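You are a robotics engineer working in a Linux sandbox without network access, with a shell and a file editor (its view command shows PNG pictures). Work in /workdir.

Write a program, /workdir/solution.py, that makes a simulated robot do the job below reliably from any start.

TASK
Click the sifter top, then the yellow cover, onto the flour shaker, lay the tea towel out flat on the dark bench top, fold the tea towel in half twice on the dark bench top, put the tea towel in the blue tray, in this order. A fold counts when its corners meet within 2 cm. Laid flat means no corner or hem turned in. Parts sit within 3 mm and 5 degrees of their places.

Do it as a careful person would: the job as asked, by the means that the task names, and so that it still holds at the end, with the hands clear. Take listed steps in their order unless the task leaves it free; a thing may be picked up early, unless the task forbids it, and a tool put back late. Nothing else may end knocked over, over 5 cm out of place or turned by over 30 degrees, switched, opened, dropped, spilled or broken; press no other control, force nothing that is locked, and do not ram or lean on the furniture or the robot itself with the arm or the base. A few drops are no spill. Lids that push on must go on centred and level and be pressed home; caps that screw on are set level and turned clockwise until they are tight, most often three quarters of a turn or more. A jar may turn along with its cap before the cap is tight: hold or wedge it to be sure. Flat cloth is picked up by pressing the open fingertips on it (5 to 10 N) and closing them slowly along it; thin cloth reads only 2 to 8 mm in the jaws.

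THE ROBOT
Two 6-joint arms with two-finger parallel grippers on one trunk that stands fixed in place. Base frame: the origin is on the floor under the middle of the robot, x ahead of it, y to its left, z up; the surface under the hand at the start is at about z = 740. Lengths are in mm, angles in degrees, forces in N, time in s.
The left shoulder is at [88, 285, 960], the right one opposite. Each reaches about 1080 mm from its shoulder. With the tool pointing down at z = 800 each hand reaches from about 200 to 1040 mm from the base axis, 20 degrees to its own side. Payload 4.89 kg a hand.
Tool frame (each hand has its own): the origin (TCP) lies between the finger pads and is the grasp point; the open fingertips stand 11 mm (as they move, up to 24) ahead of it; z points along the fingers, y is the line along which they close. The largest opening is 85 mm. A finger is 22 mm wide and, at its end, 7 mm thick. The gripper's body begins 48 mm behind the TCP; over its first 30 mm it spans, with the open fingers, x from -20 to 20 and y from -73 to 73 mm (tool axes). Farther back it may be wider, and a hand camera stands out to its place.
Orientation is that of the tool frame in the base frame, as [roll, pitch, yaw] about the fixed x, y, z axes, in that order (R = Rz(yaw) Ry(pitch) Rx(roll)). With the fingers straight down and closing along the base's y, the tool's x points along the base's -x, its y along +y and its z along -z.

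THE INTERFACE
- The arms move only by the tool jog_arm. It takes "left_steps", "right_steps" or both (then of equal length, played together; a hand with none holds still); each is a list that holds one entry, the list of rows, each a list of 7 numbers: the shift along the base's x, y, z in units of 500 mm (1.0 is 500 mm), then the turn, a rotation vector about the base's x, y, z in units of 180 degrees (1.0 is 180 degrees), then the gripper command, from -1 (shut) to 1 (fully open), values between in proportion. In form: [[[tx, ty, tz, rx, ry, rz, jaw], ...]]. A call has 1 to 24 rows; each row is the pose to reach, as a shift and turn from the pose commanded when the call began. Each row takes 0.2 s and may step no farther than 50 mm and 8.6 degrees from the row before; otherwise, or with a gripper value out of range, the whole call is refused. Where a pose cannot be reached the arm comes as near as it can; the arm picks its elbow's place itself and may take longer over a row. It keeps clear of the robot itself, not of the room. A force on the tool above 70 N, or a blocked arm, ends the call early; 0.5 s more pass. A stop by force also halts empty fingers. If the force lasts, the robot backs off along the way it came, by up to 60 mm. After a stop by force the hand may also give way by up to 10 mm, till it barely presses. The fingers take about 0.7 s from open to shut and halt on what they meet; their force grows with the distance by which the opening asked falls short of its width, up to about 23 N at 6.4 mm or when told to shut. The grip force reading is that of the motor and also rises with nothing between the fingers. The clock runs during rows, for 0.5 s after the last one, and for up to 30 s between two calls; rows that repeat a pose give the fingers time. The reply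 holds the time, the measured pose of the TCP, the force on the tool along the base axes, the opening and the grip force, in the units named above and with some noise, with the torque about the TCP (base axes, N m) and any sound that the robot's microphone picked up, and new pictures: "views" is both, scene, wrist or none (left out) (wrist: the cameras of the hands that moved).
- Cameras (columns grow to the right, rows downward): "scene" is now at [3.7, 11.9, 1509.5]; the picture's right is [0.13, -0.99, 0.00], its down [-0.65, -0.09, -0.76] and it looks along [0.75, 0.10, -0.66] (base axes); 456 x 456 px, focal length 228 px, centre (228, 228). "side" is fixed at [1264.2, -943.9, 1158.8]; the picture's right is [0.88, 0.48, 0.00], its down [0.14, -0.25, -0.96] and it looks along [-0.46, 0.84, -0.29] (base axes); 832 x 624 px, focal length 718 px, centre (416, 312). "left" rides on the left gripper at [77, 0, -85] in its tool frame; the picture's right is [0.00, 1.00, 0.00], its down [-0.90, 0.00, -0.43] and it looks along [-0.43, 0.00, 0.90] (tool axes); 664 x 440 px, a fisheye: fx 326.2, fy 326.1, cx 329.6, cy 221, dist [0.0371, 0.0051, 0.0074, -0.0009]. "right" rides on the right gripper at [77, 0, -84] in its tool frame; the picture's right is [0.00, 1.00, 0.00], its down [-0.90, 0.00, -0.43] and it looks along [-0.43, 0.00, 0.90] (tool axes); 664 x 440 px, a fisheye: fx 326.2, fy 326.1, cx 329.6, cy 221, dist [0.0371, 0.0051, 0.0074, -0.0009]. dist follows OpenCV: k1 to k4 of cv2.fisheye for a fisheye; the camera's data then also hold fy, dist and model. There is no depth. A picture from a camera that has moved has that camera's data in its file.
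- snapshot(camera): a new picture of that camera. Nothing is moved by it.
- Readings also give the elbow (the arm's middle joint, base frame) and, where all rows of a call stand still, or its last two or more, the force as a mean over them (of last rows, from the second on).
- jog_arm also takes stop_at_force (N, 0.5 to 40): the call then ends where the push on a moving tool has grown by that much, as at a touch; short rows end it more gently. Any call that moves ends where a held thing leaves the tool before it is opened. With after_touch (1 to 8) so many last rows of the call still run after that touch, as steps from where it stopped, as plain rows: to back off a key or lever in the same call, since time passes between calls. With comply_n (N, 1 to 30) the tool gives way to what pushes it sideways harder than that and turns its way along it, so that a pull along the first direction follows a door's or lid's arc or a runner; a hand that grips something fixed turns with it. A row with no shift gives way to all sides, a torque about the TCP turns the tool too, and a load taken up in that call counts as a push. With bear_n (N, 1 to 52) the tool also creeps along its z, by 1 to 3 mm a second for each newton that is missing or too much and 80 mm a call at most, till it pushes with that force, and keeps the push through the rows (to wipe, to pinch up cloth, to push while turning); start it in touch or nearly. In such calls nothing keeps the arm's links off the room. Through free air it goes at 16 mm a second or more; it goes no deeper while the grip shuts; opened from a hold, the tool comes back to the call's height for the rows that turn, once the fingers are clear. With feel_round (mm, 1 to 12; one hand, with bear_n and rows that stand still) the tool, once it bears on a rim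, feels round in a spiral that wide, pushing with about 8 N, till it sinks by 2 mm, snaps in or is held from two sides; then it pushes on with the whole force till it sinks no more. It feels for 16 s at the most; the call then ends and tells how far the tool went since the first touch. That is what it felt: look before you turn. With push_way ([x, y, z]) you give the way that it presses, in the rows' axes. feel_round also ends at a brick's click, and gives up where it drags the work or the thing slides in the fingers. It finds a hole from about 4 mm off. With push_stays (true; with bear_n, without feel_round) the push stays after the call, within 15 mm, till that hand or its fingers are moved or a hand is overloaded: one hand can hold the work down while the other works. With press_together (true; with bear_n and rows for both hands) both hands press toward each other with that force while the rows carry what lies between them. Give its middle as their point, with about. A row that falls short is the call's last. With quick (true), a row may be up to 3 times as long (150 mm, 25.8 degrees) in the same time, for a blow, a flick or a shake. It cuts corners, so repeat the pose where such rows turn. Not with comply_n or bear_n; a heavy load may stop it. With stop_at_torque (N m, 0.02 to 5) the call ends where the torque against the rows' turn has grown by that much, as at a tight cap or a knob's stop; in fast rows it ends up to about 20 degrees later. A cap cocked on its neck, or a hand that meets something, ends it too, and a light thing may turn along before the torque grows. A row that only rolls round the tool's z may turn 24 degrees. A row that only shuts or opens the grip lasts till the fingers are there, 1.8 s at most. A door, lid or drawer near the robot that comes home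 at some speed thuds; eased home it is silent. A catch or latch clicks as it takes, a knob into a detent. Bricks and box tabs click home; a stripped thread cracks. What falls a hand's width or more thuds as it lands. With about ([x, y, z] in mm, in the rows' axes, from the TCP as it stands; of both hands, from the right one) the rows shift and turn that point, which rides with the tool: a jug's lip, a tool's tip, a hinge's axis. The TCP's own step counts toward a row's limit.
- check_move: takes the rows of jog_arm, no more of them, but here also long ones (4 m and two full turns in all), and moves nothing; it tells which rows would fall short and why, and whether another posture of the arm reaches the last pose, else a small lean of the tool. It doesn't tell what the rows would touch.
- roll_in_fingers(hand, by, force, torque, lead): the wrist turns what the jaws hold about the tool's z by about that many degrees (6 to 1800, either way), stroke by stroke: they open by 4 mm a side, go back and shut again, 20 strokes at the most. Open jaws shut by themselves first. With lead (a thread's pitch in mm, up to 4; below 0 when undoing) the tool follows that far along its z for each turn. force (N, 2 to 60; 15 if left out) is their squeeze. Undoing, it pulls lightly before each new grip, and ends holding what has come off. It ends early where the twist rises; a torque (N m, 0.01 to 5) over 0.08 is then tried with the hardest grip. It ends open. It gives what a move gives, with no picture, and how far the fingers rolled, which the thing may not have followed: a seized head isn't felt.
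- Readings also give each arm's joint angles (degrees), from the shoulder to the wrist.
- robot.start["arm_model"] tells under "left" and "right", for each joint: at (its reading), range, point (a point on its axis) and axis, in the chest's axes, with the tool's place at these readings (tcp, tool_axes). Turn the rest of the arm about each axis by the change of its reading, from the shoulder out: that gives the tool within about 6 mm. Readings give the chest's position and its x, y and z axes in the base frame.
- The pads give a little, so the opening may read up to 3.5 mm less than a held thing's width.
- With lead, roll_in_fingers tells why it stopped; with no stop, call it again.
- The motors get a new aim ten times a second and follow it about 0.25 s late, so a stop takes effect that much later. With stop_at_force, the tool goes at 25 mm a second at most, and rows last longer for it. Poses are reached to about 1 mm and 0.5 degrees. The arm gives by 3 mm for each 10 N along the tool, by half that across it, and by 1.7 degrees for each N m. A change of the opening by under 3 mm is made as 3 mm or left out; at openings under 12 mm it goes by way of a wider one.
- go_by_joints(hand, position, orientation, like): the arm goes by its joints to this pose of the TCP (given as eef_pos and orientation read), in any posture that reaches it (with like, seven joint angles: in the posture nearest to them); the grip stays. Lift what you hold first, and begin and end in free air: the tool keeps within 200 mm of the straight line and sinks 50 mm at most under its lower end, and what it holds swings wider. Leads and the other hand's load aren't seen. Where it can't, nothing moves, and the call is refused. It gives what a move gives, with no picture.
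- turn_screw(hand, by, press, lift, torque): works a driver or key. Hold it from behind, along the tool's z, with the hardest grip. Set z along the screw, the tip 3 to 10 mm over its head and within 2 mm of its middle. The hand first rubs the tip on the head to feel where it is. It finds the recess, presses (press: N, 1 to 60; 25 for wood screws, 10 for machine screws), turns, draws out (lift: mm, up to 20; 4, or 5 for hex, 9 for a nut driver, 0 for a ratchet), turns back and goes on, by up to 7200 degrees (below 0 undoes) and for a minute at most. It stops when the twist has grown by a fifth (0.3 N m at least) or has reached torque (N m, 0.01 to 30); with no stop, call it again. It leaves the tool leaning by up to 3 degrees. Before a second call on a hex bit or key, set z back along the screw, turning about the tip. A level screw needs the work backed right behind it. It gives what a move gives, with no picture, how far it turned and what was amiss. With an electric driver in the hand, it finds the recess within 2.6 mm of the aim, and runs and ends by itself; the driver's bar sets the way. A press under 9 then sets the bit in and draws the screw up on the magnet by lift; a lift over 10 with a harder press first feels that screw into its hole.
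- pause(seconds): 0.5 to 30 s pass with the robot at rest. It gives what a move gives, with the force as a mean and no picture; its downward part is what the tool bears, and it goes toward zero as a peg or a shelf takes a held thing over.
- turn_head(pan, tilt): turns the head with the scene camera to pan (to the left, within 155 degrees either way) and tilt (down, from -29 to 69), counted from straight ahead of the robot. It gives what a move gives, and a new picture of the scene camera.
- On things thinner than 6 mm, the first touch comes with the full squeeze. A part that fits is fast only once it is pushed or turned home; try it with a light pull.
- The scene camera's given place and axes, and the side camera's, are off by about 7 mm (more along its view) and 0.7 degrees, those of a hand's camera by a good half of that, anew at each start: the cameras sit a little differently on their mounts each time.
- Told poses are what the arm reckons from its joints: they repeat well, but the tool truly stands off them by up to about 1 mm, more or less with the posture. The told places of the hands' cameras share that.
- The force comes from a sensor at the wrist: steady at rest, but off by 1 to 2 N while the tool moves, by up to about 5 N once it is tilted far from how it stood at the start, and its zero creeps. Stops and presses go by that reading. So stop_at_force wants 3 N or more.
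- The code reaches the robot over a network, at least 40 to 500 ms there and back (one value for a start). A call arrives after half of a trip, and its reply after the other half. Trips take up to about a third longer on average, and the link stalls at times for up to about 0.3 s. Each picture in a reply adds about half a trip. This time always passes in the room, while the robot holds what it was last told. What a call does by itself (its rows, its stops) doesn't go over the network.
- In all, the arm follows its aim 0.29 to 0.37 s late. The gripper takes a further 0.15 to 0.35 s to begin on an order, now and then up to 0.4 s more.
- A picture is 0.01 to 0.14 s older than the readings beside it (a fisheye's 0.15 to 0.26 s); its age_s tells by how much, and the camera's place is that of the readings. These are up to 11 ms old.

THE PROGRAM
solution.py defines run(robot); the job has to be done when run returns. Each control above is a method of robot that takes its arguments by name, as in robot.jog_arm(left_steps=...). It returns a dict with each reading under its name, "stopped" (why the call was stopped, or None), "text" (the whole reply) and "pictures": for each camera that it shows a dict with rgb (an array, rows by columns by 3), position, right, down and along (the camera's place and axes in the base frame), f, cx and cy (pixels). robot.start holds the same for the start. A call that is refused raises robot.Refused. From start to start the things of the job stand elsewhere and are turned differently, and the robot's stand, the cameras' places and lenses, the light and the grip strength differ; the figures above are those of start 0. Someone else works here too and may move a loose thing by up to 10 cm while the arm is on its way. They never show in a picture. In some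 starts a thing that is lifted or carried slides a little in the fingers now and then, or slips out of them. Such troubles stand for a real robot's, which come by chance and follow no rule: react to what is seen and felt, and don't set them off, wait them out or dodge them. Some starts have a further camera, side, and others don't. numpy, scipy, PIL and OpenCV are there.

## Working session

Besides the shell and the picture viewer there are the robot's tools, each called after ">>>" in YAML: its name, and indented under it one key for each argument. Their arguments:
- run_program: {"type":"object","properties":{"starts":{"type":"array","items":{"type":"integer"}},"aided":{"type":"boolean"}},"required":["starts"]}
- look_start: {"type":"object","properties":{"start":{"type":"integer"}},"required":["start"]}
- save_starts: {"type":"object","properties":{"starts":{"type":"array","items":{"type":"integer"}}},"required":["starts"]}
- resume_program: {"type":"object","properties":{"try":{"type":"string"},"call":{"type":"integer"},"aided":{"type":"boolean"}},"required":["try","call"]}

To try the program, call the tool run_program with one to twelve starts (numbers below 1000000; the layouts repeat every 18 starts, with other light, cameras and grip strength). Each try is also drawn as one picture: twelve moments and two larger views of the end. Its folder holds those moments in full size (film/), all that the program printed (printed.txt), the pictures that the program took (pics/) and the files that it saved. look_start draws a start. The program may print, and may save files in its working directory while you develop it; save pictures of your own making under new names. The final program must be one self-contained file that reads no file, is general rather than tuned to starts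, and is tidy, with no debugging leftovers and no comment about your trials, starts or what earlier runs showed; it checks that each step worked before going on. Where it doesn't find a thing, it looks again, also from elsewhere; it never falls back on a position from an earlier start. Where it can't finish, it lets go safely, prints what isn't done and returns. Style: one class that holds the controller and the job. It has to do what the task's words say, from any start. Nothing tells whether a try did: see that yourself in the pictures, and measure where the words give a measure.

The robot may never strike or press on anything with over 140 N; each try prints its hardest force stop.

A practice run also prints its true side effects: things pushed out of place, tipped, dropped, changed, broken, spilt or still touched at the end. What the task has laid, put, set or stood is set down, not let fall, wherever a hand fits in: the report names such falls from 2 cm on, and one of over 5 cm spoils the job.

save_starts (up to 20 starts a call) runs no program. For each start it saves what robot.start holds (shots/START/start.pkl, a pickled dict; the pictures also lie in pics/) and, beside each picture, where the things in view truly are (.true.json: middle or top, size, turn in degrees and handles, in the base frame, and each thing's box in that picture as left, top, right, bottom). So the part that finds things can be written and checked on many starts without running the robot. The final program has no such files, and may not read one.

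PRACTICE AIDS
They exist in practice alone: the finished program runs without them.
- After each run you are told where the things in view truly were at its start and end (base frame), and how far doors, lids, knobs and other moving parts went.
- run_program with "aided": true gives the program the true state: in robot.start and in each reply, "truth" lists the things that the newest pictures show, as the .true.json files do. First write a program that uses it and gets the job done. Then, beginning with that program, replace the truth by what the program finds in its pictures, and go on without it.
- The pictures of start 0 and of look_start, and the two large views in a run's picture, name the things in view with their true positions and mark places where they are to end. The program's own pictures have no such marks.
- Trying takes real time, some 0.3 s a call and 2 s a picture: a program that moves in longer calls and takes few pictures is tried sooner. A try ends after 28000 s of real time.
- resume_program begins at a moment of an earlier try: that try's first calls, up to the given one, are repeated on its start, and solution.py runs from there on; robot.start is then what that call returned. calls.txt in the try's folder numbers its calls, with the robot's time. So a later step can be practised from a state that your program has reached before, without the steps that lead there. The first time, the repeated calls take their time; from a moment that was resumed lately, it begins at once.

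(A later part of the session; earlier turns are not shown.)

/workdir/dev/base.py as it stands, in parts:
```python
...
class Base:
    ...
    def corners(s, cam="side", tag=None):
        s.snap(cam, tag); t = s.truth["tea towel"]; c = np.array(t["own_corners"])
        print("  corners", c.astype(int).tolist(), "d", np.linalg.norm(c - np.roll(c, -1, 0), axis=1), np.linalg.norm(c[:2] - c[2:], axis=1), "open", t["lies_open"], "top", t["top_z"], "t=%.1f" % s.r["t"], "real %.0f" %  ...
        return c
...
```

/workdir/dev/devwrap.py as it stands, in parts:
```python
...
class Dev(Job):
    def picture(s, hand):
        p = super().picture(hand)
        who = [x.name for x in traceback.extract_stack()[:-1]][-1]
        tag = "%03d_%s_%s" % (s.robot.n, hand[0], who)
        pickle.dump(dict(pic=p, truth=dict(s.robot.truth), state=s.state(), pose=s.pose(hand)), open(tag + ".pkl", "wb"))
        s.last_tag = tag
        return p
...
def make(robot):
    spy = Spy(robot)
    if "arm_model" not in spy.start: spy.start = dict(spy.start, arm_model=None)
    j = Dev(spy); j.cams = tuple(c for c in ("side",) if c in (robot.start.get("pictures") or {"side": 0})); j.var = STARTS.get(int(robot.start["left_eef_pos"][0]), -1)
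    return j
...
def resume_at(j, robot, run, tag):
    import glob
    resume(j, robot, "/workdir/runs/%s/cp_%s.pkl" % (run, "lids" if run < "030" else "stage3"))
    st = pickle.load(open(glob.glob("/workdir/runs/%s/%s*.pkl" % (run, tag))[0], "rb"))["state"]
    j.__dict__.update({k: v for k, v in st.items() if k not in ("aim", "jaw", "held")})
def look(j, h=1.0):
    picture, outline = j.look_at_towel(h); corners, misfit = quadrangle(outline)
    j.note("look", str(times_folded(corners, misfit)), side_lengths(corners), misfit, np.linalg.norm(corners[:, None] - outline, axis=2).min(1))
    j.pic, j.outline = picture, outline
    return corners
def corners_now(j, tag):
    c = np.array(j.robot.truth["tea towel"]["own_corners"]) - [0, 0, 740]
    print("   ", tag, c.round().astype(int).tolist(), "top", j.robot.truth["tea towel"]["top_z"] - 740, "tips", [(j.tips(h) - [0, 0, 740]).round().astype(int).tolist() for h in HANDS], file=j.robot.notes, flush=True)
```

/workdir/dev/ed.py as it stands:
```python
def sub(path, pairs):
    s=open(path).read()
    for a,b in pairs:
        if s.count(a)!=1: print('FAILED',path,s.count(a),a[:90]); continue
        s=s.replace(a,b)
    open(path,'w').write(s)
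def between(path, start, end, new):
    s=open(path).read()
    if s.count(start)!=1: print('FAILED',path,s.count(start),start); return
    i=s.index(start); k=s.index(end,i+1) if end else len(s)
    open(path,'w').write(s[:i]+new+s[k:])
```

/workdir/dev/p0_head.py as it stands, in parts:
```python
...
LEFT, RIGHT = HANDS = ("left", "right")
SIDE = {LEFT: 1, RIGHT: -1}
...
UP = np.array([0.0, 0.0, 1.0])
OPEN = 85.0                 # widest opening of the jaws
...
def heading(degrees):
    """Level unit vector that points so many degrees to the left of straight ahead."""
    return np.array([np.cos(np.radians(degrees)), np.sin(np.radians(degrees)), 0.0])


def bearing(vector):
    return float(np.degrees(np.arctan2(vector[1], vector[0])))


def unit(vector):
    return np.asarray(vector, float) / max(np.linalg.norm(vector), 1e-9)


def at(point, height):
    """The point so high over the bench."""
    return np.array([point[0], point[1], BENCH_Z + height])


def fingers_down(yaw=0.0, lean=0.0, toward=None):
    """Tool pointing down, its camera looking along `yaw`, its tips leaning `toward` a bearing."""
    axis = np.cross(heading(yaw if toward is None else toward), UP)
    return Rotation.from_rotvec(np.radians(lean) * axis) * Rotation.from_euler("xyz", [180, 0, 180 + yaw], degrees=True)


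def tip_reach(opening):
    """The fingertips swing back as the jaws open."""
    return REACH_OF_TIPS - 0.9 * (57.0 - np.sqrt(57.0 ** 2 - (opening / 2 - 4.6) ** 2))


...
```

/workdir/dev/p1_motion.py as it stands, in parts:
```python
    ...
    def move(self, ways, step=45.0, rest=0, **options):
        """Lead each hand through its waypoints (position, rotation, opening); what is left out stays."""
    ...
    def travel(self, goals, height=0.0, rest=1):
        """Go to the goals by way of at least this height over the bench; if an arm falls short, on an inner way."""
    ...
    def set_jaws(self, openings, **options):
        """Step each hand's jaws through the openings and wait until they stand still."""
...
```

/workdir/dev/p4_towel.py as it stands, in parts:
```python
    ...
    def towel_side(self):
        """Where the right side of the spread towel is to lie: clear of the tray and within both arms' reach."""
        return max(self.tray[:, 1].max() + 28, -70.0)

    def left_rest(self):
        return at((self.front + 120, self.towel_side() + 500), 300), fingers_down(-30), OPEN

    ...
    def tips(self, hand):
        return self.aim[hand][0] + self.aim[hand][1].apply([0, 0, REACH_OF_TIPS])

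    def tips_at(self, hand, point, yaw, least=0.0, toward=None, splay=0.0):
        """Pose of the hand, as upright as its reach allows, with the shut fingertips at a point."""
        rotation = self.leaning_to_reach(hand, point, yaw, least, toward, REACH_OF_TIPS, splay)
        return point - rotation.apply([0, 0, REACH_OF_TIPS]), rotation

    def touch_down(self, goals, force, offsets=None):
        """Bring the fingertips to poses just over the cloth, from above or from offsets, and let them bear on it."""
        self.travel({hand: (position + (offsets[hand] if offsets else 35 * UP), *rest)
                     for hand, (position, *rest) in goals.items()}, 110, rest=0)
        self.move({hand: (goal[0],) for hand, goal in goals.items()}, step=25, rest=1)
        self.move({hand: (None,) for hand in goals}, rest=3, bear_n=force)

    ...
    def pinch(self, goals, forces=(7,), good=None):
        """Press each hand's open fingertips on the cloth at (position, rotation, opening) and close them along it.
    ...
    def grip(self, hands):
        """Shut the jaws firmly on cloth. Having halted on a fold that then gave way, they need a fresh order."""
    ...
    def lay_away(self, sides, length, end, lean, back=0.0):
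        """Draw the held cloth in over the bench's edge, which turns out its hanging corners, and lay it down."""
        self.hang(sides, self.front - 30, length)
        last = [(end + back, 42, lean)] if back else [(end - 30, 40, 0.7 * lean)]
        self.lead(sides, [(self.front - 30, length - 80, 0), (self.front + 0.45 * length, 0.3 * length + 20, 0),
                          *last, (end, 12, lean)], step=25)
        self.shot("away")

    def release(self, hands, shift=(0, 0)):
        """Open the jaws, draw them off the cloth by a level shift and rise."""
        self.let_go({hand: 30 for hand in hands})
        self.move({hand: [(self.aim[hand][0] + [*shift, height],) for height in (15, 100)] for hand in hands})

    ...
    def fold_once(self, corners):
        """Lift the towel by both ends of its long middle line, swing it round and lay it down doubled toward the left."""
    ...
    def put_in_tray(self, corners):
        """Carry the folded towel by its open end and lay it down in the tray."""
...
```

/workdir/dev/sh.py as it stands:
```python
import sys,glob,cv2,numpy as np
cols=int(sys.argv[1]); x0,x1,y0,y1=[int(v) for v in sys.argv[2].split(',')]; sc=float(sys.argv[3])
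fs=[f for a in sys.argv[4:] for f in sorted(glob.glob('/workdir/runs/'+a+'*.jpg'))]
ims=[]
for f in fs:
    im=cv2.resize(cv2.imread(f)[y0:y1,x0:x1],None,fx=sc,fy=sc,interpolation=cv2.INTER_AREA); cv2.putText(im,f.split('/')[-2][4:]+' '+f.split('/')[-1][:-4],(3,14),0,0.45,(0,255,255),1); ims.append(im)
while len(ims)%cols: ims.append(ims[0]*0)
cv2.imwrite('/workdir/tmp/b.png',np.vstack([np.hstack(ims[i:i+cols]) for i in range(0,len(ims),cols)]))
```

View /workdir/tmp/c.png

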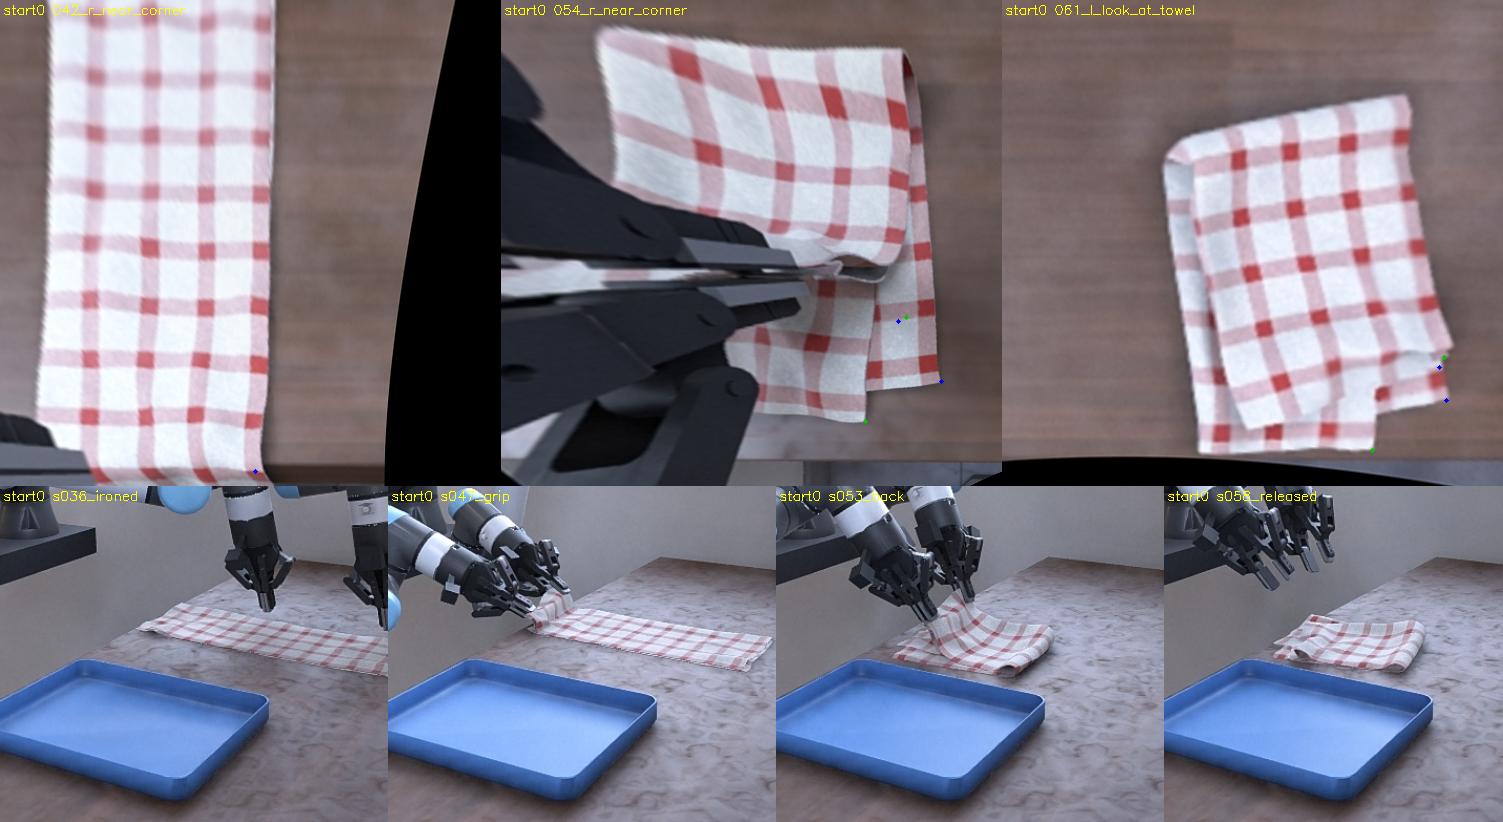

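```bash
cd /workdir/dev; cp p4_towel.py p4_sfold.bak; cp p0_head.py p0_sfold.bak; cp p4_045.bak p4_towel.py; cp p0_045.bak p0_head.py
cat > r11.py <<'E'
def grab(j, hand, name):
    cv2.imwrite("c_%03d_%s.jpg" % (j.robot.n, name), j.picture(hand)["rgb"][:, :, ::-1]); corners_now(j, name)
def closeup(j, c, tag):
    j.travel({RIGHT: (at((c[1][0] - 15, c[1][1] + 5), 58), fingers_down(90, 35), OPEN)}, 130)
    grab(j, RIGHT, tag)
def fold2(self, corners):
    near, far = corners[[0, 3]].mean(0), corners[1:3].mean(0)
    middle, across, goals = (near + far) / 2, unit(far - near), {}
    for hand, spot, width in ((RIGHT, near + 15 * across, 40), (LEFT, far - 15 * across, 50)):
        rotation = fingers_down(bearing(across), -SIDE[hand] * SPLAY[hand])
        goals[hand] = (at(spot, 9 + SPLAY[hand] / 5) - rotation.apply([0, 0, tip_reach(width)]), rotation, width)
    self.travel({RIGHT: (at(near + [-10, 0], 50), fingers_down(0, 40), OPEN)}, 130)
    self.pinch({LEFT: goals[LEFT]}, (10,))
    grab(self, RIGHT, "lift17")
    self.move({LEFT: (self.aim[LEFT][0] + 18 * UP,)}, step=6, rest=1)
    grab(self, RIGHT, "lift35")
    self.move({LEFT: (self.aim[LEFT][0] + 20 * UP,)}, step=6, rest=1)
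    grab(self, RIGHT, "lift55"); self.shot("lift55")
    self.move({LEFT: (self.aim[LEFT][0] - 25 * UP,)}, step=6, rest=1)
    grab(self, RIGHT, "lift30")
    self.pinch({RIGHT: goals[RIGHT]}, (5,))
    grab(self, RIGHT, "pinched")
    span = np.linalg.norm((self.tips(LEFT) - self.tips(RIGHT))[:2])
    stages = [(110, bearing(across))] + [(235, yaw) for yaw in np.linspace(bearing(across), 90, 9)]
    self.move({hand: [self.tips_at(hand, at(middle, height) + side * span / 2 * heading(yaw), yaw, splay=-side * SPLAY[hand])
                      for height, yaw in stages] for hand, side in SIDE.items()}, step=25)
    self.lay_away({hand: self.towel_side() + 120 + side * span / 2 for hand, side in SIDE.items()}, 205, self.front + 225, 15)
    self.release(HANDS, 0)
def press_bend(self, corners):
    right, left = at(corners[1], 0), at(corners[2], 0)
    for shares in ((0.1, 0.7), (0.35, 0.92)):
        goals = {hand: self.tips_at(hand, right + share * (left - right) + [-12, 0, 9], -90 * SIDE[hand], 0, 0, 15) for hand, share in zip((RIGHT, LEFT), shares)}
        self.travel({hand: (position + [-18, 0, 28], rotation, 0) for hand, (position, rotation) in goals.items()}, 110 if shares[0] < 0.2 else 0, rest=0)
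        self.move(goals, step=10)
        self.move({hand: (None,) for hand in HANDS}, rest=2, bear_n=6)
        corners_now(self, "pat")
        self.move({hand: (self.aim[hand][0] + 28 * UP,) for hand in HANDS})
def run(robot):
    j = make(robot); j.cams = ("side",)
    try:
        resume_at(j, robot, "017_start0", "126")
        j.fold_once(look(j)); c = look(j, 3.5); corners_now(j, "f1")
        fold2(j, c)
        c = look(j, 8.5); corners_now(j, "f2")
        press_bend(j, c)
        c = look(j, 8.5)
        j.move({LEFT: j.left_rest()})
        closeup(j, c, "b")
    except Exception:
        print(traceback.format_exc()[-400:], file=j.robot.notes, flush=True)
E
./mk.sh p0_head.py p1_motion.py p2_vision.py p3_lids.py p4_towel.py p5_job.py devwrap.py r11.py
```

```text
ok
```

>>> resume_program:
  try: "017_start0"
  call: 126
  aided: true

```text
start 0: the program ran to its end; ended at 315 s after 36 calls; force stops 0; side effects: tea towel is still touched; picture: runs/051_start0/film.png
truly, at the start (base frame, mm): flour shaker middle [653.0, 537.0, 784.0], turned -114.0 degrees; sifter top middle [682.0, 343.0, 751.0], turned 150.0 degrees; shaker cover middle [765.0, 599.0, 747.0], turned 11.0 degrees; tea towel middle [860.0, 106.0, 760.0], its own corners [[804.0, 229.0, 741.0], [800.0, 120.0, 741.0], [970.0, 1.0, 741.0], [823.0, 46.0, 773.0]], 20% lying open; dark bench top top [885.0, 100.0, 740.0], turned -90.0 degrees; linen tray top [780.0, -245.0, 744.0], turned -90.0 degrees; blue tray middle [780.0, -245.0, 755.0], turned -90.0 degrees
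truly, at the end (base frame, mm): flour shaker middle [926.0, 571.0, 784.0], turned -115.0 degrees; sifter top middle [926.0, 571.0, 831.0], turned 147.0 degrees; shaker cover middle [926.0, 571.0, 841.0], turned 12.0 degrees; tea towel middle [689.0, 146.0, 745.0], its own corners [[627.0, -58.0, 741.0], [622.0, -49.0, 743.0], [631.0, 348.0, 743.0], [632.0, 343.0, 741.0]], 46% lying open; dark bench top top [885.0, 100.0, 740.0], turned -90.0 degrees; linen tray top [780.0, -245.0, 744.0], turned -90.0 degrees; blue tray middle [780.0, -245.0, 755.0], turned -90.0 degrees
```

```bash
cd /workdir/dev; cat ../runs/051_start0/notes.txt | cut -c1-220; python3 sh.py 3 0,664,0,440 0.9 '051_start0/c_'
```

```text
look #3 t252 0 [313,431,314,427] 4 [3,2,4,4] | open 0.97 top 9 sides [311 426 311 426]
pinch #8 t270 [23,19] [23,22] 
look #19 t289 1 [153,427,159,440] 10 [8,4,2,10] | open 0.50 top 14 gaps [6, 10, 426, 432, 436, 442]
    f1 [[608, -74, 1], [604, -64, 3], [613, 368, 2], [615, 362, 1]] top 14.0 tips [[767, 181, 376], [745, -367, 326]]
pinch #25 t306 [32,23] 
    lift17 [[623, -69, 1], [619, -60, 3], [628, 359, 3], [629, 354, 1]] top 30.0 tips [[740, 144, 25], [610, 146, 32]]
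    lift35 [[624, -66, 1], [619, -56, 3], [628, 356, 3], [629, 351, 1]] top 48.0 tips [[738, 144, 37], [610, 146, 32]]
    lift55 [[627, -58, 1], [622, -49, 3], [631, 348, 3], [631, 343, 1]] top 68.0 tips [[738, 144, 56], [610, 146, 32]]
    lift30 [[627, -58, 1], [622, -49, 3], [631, 348, 3], [632, 343, 1]] top 42.0 tips [[738, 145, 31], [610, 146, 32]]
lse 35 * UP), *rest)
    ~~~~~~~~~~~^^^^^^^^^^^^^^^^^^^^^^^^^^^^^^^^^^^^^^^^^^^^^^^^^^^^^^^^^^^^^^^^^^^
                 for hand, (position, *rest) in goals.items()}, 110, rest=0)
                 ^^^^^^^^^^^^^^^^^^^^^^^^^^^^^^^^^^^^^^^^^^^^^^^^^^^^^^^^^^^
  File "solution.py", line 338, in travel
    raise RuntimeError("an arm fell short of its goal")
RuntimeError: an arm fell short of its goal
```

View /workdir/tmp/b.png

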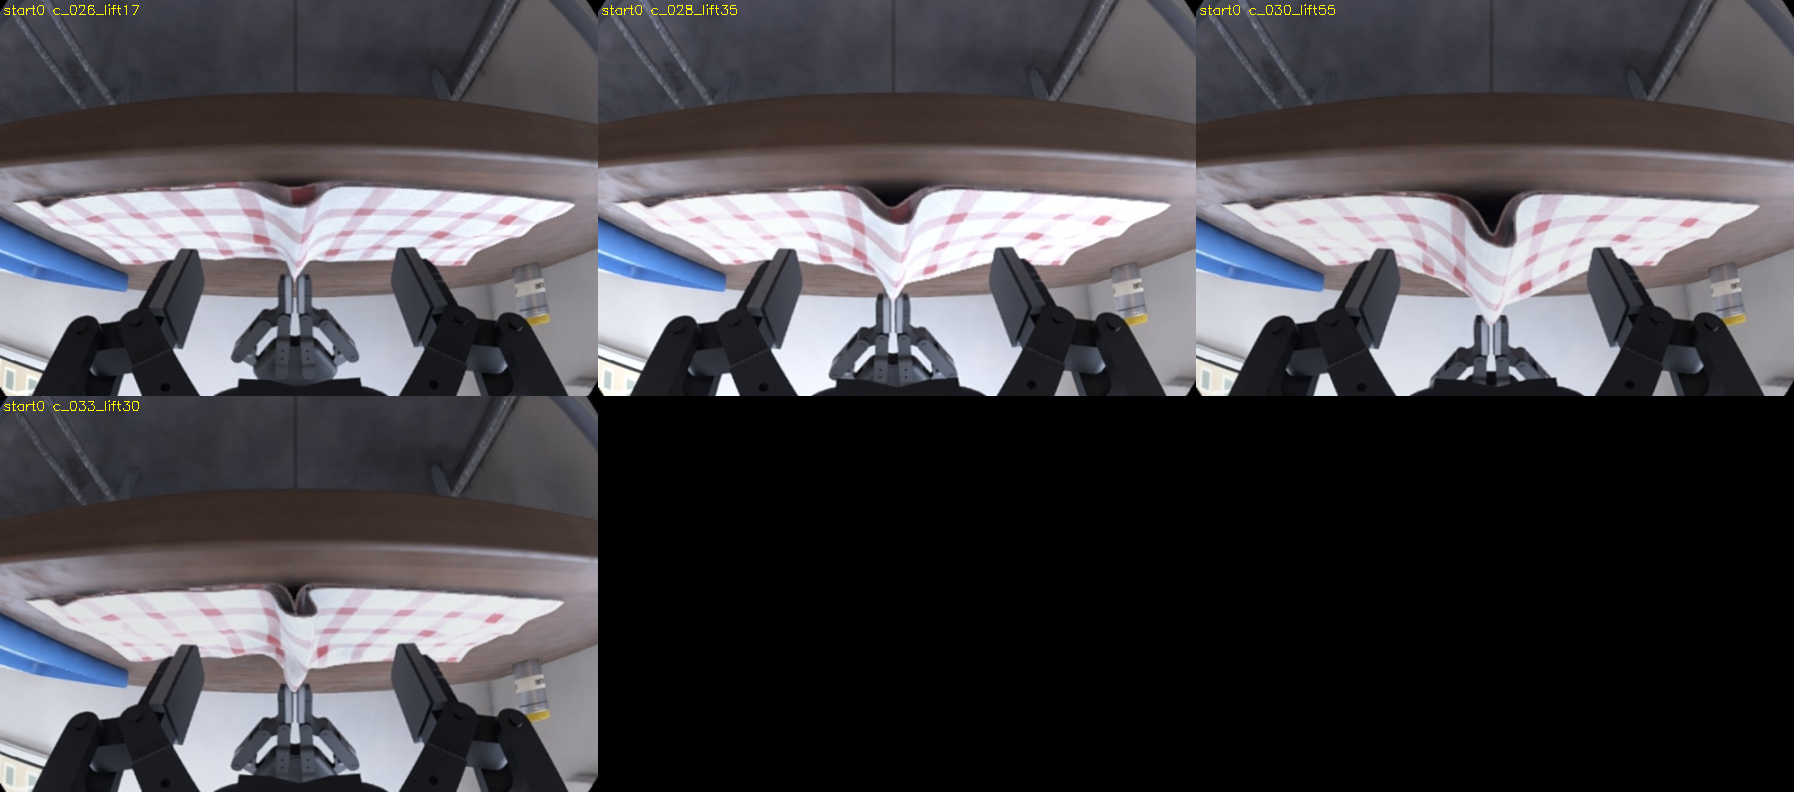

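```bash
cd /workdir/dev; tail -5 ../runs/051_start0/log.txt | cut -c1-420; grep -n "fold_again" ../runs/044_start0/log.txt | head -5 | cut -c1-300
```

```text
32 snapshot {'camera': 'side'} fold2>_shot
33 t=312.2 fold2 {} | l [750.0, 144.6, 792.1] F[-1.1, -0.8, -2.3] w3.2 g22.6 
34 snapshot {'camera': 'right'} grab>picture>picture
35 t=313.5 pinch>touch_down>travel {} | r [594.6, 146.0, 825.6] F[1.5, -0.2, -1.6] w84.9 g0.0 ['right hand out of reach, approached as far as the arm can: row 2 (row 2: the arm would meet the other arm; short by 25.0 mm and 0.0 degrees)']
36 t=315.0 pinch>touch_down>travel {} | r [594.6, 146.1, 825.5] F[1.5, -0.3, -1.7] w40.5 g0.1 ['right hand out of reach, approached as far as the arm can: row 1 (row 1: the arm would meet the other arm; short by 32.0 mm and 0.0 degrees)']
21:21 t=288.6 fold_again>pinch>touch_down {} | l [759.6, 145.6, 774.8] F[-1.3, -0.8, -2.4] w39.6 g0.1 | r [620.2, 144.8, 772.8] F[0.6, 0.2, -0.4] w40.5 g0.1 
22:22 t=290.7 fold_again>pinch>touch_down {'bear_n': 13} | l [753.6, 145.7, 767.1] F[3.7, 0.4, 16.2] w41.6 g3.0 | r [621.8, 145.7, 765.6] F[-2.2, -0.3, 14.6] w40.7 g2.2 
23:23 t=298.8 fold_again>pinch>slide_fingers {'bear_n': 13} | l [753.3, 145.1, 768.9] F[0.4, -1.7, 15.5] w6.4 g4.3 | r [622.1, 146.2, 767.3] F[0.7, 0.6, 13.6] w2.3 g23.3 
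24:24 t=300.4 fold_again>pinch {} | l [752.2, 145.6, 768.8] F[-0.2, -0.8, 1.1] w5.5 g3.2 | r [621.8, 144.8, 767.9] F[0.1, 0.8, 2.3] w2.3 g21.9 
26:26 t=303.3 fold_again>pinch {} | l [752.0, 145.5, 768.5] F[-4.5, 0.0, 15.2] w3.2 g23.1 | r [621.8, 144.9, 767.4] F[-1.6, -0.3, 14.4] w2.3 g22.6 
```

```bash
cd /workdir/dev; cat > e6.py <<'E'
from ed import *
sub('p4_towel.py',[("""        self.travel({hand: (position + (offsets[hand] if offsets else 35 * UP), *rest)
                     for hand, (position, *rest) in goals.items()}, 110, rest=0)
""","""        close = all(np.linalg.norm(self.aim[hand][0] - goal[0]) < 70 for hand, goal in goals.items())
        self.travel({hand: (position + (offsets[hand] if offsets else 35 * UP), *rest)
                     for hand, (position, *rest) in goals.items()}, 0 if close else 110, rest=0)
""")])
s=open('r11.py').read()
a=s.index("    self.travel({RIGHT: (at(near + [-10"); b=s.index("    span = np")
s=s[:a]+"""    self.travel({RIGHT: (goals[RIGHT][0] + [-45, 0, 30], *goals[RIGHT][1:])}, 110)
    self.pinch({LEFT: goals[LEFT]}, (10,))
    self.move({LEFT: (self.aim[LEFT][0] + 19 * UP,)}, step=6, rest=1)
    grab(self, RIGHT, "lift42")
    self.pinch({RIGHT: goals[RIGHT]}, (4,))
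    grab(self, RIGHT, "pinched")
"""+s[b:]
open('r11.py','w').write(s)
E
python3 e6.py; ./mk.sh p0_head.py p1_motion.py p2_vision.py p3_lids.py p4_towel.py p5_job.py devwrap.py r11.py
```

```text
ok
```

>>> resume_program:
  try: "017_start0"
  call: 126
  aided: true

```text
start 0: the program ran to its end; ended at 385 s after 63 calls; force stops 0; side effects: none; picture: runs/052_start0/film.png
truly, at the start (base frame, mm): flour shaker middle [653.0, 537.0, 784.0], turned -114.0 degrees; sifter top middle [682.0, 343.0, 751.0], turned 150.0 degrees; shaker cover middle [765.0, 599.0, 747.0], turned 11.0 degrees; tea towel middle [860.0, 106.0, 760.0], its own corners [[804.0, 229.0, 741.0], [800.0, 120.0, 741.0], [970.0, 1.0, 741.0], [823.0, 46.0, 773.0]], 20% lying open; dark bench top top [885.0, 100.0, 740.0], turned -90.0 degrees; linen tray top [780.0, -245.0, 744.0], turned -90.0 degrees; blue tray middle [780.0, -245.0, 755.0], turned -90.0 degrees
truly, at the end (base frame, mm): flour shaker middle [926.0, 571.0, 784.0], turned -115.0 degrees; sifter top middle [926.0, 571.0, 831.0], turned 147.0 degrees; shaker cover middle [926.0, 571.0, 841.0], turned 12.0 degrees; tea towel middle [723.0, 38.0, 744.0], its own corners [[620.0, -43.0, 741.0], [646.0, -56.0, 741.0], [634.0, -53.0, 741.0], [622.0, -39.0, 743.0]], 27% lying open; dark bench top top [885.0, 100.0, 740.0], turned -90.0 degrees; linen tray top [780.0, -245.0, 744.0], turned -90.0 degrees; blue tray middle [780.0, -245.0, 755.0], turned -90.0 degrees
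```

```bash
cd /workdir/dev; cat ../runs/052_start0/notes.txt | cut -c1-220; python3 sh.py 3 0,664,0,440 0.9 '052_start0/c_'
```

```text
look #3 t252 0 [313,431,314,427] 4 [3,1,4,4] | open 0.97 top 9 sides [311 426 311 426]
pinch #8 t274 [23,23] [23,23] 
look #19 t292 1 [153,426,159,440] 10 [9,4,2,10] | open 0.51 top 14 gaps [5, 11, 427, 432, 437, 442]
    f1 [[615, -76, 1], [610, -66, 3], [613, 366, 2], [615, 361, 1]] top 14.0 tips [[767, 180, 377], [745, -367, 326]]
slack #25 t318 [39,7] 
pinch #26 t320 [32,23] 
    lift42 [[631, -68, 1], [625, -59, 3], [626, 355, 2], [627, 350, 1]] top 47.0 tips [[740, 145, 38], [577, 145, 38]]
slack #34 t331 [60,8] 
pinch #35 t333 [48,23] 
    pinched [[622, -54, 1], [614, -40, 3], [601, 327, 1], [614, 332, 1]] top 47.0 tips [[740, 145, 38], [624, 145, 22]]
look #49 t359 2 [219,157,214,157] 8 [8,1,5,2] | open 0.26 top 29 gaps [4, 11, 14, 19, 29, 29]
    f2 [[620, -43, 1], [646, -56, 1], [627, -52, 1], [622, -39, 3]] top 29.0 tips [[768, 180, 376], [745, -367, 326]]
    pat [[620, -43, 1], [646, -56, 1], [629, -52, 1], [622, -39, 3]] top 30.0 tips [[814, 83, 8], [829, -8, 8]]
    pat [[620, -43, 1], [646, -56, 1], [634, -53, 1], [622, -39, 3]] top 31.0 tips [[808, 118, 6], [823, 32, 6]]
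look #60 t379 2 [226,157,216,157] 13 [13,1,6,2] | open 0.27 top 30 gaps [4, 12, 17, 18, 29, 29]
    b [[620, -43, 1], [646, -56, 1], [634, -53, 1], [622, -39, 3]] top 30.0 tips [[698, 430, 276], [833, -2, 35]]
```

View /workdir/tmp/b.png

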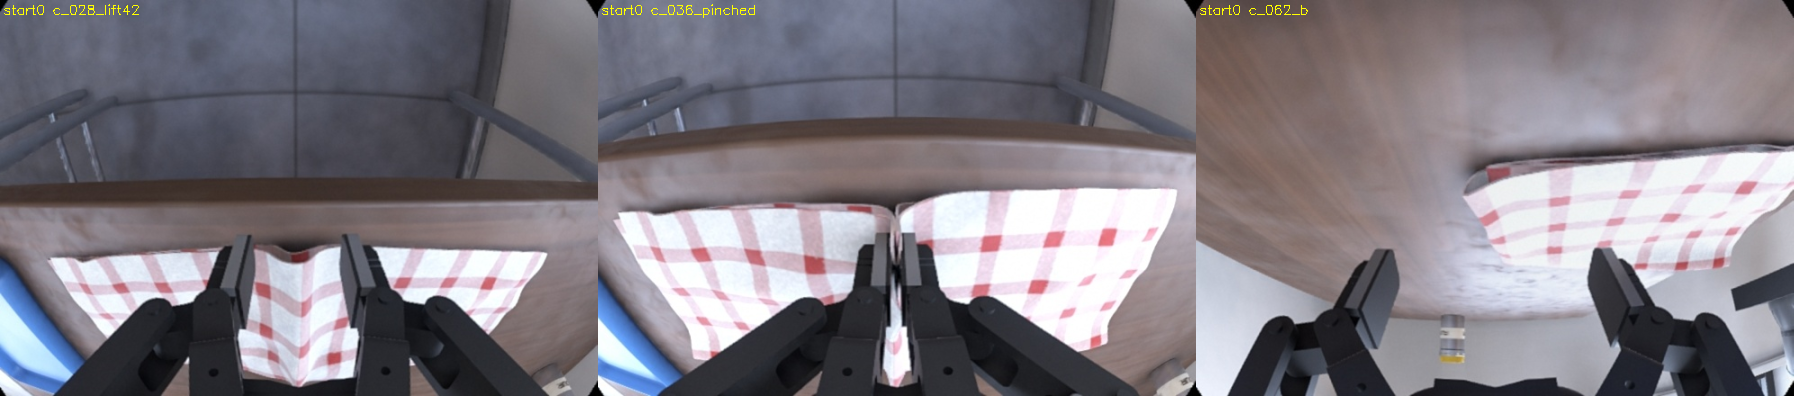

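```bash
cd /workdir/dev; cat > r11.py <<'E'
def grab(j, hand, name):
    cv2.imwrite("c_%03d_%s.jpg" % (j.robot.n, name), j.picture(hand)["rgb"][:, :, ::-1]); corners_now(j, name)
def closeup(j, c, tag):
    j.travel({RIGHT: (at((c[0][0] + 25, c[0][1] + 5), 58), fingers_down(90, 35), OPEN)}, 130)
    grab(j, RIGHT, tag)
def fold2(self, corners):
    near, far = corners[[0, 3]].mean(0), corners[1:3].mean(0)
    middle, across, goals = (near + far) / 2, unit(far - near), {}
    for hand, spot, width, height in ((RIGHT, near + 20 * across, 50, 14), (LEFT, far - 15 * across, 48, 15)):
        rotation = fingers_down(bearing(across), -SIDE[hand] * SPLAY[hand])
        goals[hand] = (at(spot, height) - rotation.apply([0, 0, tip_reach(width)]), rotation, width)
    self.travel({RIGHT: (goals[RIGHT][0] + [-50, 0, 25], *goals[RIGHT][1:])}, 110)
    self.pinch({LEFT: goals[LEFT]}, (10,))
    self.move({LEFT: (self.aim[LEFT][0] + 35 * UP,)}, step=6, rest=1)
    grab(self, RIGHT, "lift55")
    self.move({RIGHT: [(goals[RIGHT][0] + [0, 0, 25],), (goals[RIGHT][0],)]}, step=12, rest=1)
    self.set_jaws({RIGHT: [38, 26, 14, 0]}); self.grip([RIGHT])
    grab(self, RIGHT, "pinched")
    span = np.linalg.norm((self.tips(LEFT) - self.tips(RIGHT))[:2]) + 3
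    stages = [(110, bearing(across))] + [(235, yaw) for yaw in np.linspace(bearing(across), 90, 9)]
    self.move({hand: [self.tips_at(hand, at(middle, height) + side * span / 2 * heading(yaw), yaw, splay=-side * SPLAY[hand])
                      for height, yaw in stages] for hand, side in SIDE.items()}, step=25)
    self.lay_away({hand: self.towel_side() + 120 + side * span / 2 for hand, side in SIDE.items()}, 205, self.front + 235, 0)
    self.release(HANDS, -15)
def jog(self, hand, point, way, depth, yaw):
    self.touch_down({hand: (*self.tips_at(hand, at(point - 20 * way, 4), yaw), 0)}, 3)
    for part in (13 + depth - 8, 8):
        self.move({hand: (self.aim[hand][0] + [*(part * way), 0],)}, step=3, rest=1, bear_n=3)
        self.shot("jog"); corners_now(self, "jog")
    self.move({hand: [(self.aim[hand][0] + [*(-12 * way), 3],), (self.aim[hand][0] + [*(-12 * way), 60],)]}, step=12)
    self.shot("off"); corners_now(self, "off")
def run(robot):
    j = make(robot); j.cams = ("side",)
    try:
        resume_at(j, robot, "017_start0", "126")
        j.fold_once(look(j)); c = look(j, 3.5); corners_now(j, "f1")
        fold2(j, c)
        c = look(j, 8.5); corners_now(j, "f2"); o = j.outline
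        end = o[o[:, 0] < o[:, 0].min() + 35]; y = end[:, 1].min(); x = end[end[:, 1] < y + 40, 0].min()
        j.move({LEFT: j.left_rest()})
        closeup(j, c, "a")
        jog(j, RIGHT, np.array([x, y + 14]), np.array([1.0, 0]), 22, 90)
        jog(j, RIGHT, np.array([x + 32, y]), np.array([0, 1.0]), 16, 0)
        closeup(j, c, "b")
        c = look(j, 8.5)
        VERBOSE[0] = True
        j.put_in_tray(c); corners_now(j, "tray")
    except Exception:
        print(traceback.format_exc()[-400:], file=j.robot.notes, flush=True)
E
./mk.sh p0_head.py p1_motion.py p2_vision.py p3_lids.py p4_towel.py p5_job.py devwrap.py r11.py
```

```text
ok
```

>>> resume_program:
  try: "017_start0"
  call: 126
  aided: true

```text
start 0: the program ran to its end; ended at 451 s after 99 calls; force stops 0; side effects: none; picture: runs/053_start0/film.png
truly, at the start (base frame, mm): flour shaker middle [653.0, 537.0, 784.0], turned -114.0 degrees; sifter top middle [682.0, 343.0, 751.0], turned 150.0 degrees; shaker cover middle [765.0, 599.0, 747.0], turned 11.0 degrees; tea towel middle [860.0, 106.0, 760.0], its own corners [[804.0, 229.0, 741.0], [800.0, 120.0, 741.0], [970.0, 1.0, 741.0], [823.0, 46.0, 773.0]], 20% lying open; dark bench top top [885.0, 100.0, 740.0], turned -90.0 degrees; linen tray top [780.0, -245.0, 744.0], turned -90.0 degrees; blue tray middle [780.0, -245.0, 755.0], turned -90.0 degrees
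truly, at the end (base frame, mm): flour shaker middle [926.0, 571.0, 784.0], turned -115.0 degrees; sifter top middle [926.0, 571.0, 831.0], turned 147.0 degrees; shaker cover middle [926.0, 571.0, 841.0], turned 12.0 degrees; tea towel middle [782.0, -247.0, 750.0], its own corners [[662.0, -307.0, 756.0], [786.0, -181.0, 745.0], [669.0, -307.0, 754.0], [664.0, -300.0, 755.0]], 26% lying open; dark bench top top [885.0, 100.0, 740.0], turned -90.0 degrees; linen tray top [780.0, -245.0, 744.0], turned -90.0 degrees; blue tray middle [780.0, -245.0, 755.0], turned -90.0 degrees
```

```bash
cd /workdir/dev; cat ../runs/053_start0/notes.txt | cut -c1-220; python3 sh.py 2 0,664,0,440 1.0 '053_start0/c_'
```

```text
look #3 t252 0 [313,431,314,427] 4 [3,1,4,4] | open 0.97 top 9 sides [311 426 311 426]
pinch #8 t265 [23,23] [23,19] 
look #19 t284 1 [154,427,157,440] 9 [9,4,3,8] | open 0.51 top 14 gaps [5, 11, 427, 432, 437, 442]
    f1 [[616, -77, 1], [611, -67, 3], [612, 365, 3], [613, 360, 1]] top 14.0 tips [[767, 180, 376], [745, -367, 326]]
pinch #25 t300 [32,23] 
    lift55 [[644, -67, 1], [638, -58, 3], [631, 348, 3], [631, 343, 1]] top 65.0 tips [[739, 144, 53], [577, 144, 36]]
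slack #34 t327 [48,5] 
slack #39 t336 [48,5] 
pinch #44 t346 [48,5] 
    pinched [[630, -44, 1], [625, -35, 3], [623, 331, 2], [624, 329, 1]] top 65.0 tips [[739, 144, 53], [628, 144, 10]]
look #57 t371 2 [218,153,217,164] 14 [14,1,4,4] | open 0.26 top 22 gaps [5, 7, 7, 18, 21, 26]
    f2 [[634, -51, 2], [653, -61, 1], [639, -49, 4], [633, -44, 4]] top 22.0 tips [[767, 180, 376], [745, -367, 326]]
    a [[634, -51, 2], [653, -61, 1], [639, -49, 4], [633, -44, 4]] top 22.0 tips [[698, 430, 276], [662, -43, 39]]
    jog [[652, -50, 3], [656, -61, 1], [652, -49, 9], [650, -43, 4]] top 22.0 tips [[698, 430, 276], [638, -36, 0]]
    jog [[662, -49, 3], [666, -59, 1], [662, -48, 9], [660, -42, 4]] top 31.0 tips [[698, 430, 276], [645, -36, 0]]
    off [[650, -51, 3], [654, -61, 1], [644, -49, 6], [641, -45, 5]] top 22.0 tips [[698, 430, 276], [633, -36, 60]]
    jog [[646, -44, 2], [654, -43, 1], [640, -38, 10], [640, -38, 8]] top 23.0 tips [[698, 430, 276], [663, -50, 0]]
    jog [[645, -36, 1], [654, -35, 1], [639, -30, 9], [639, -30, 7]] top 23.0 tips [[698, 430, 276], [662, -43, 0]]
    off [[644, -39, 3], [651, -43, 1], [638, -35, 5], [637, -32, 4]] top 21.0 tips [[698, 430, 276], [662, -55, 60]]
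    b [[644, -39, 3], [651, -43, 1], [638, -35, 5], [637, -32, 4]] top 21.0 tips [[698, 430, 276], [662, -42, 37]]
look #83 t414 2 [212,156,217,160] 8 [8,1,4,5] | open 0.26 top 21 gaps [3, 7, 8, 9, 15, 18]
pinch #92 t432 [39,23] [44,23] 
tray #99 t451 [227,151,207,160] 4 | open 0.26 top 26 gaps [7, 7, 8, 170, 172, 177]
    tray [[662, -307, 16], [786, -181, 5], [669, -307, 14], [664, -300, 15]] top 26.0 tips [[698, 430, 276], [745, -368, 326]]
```

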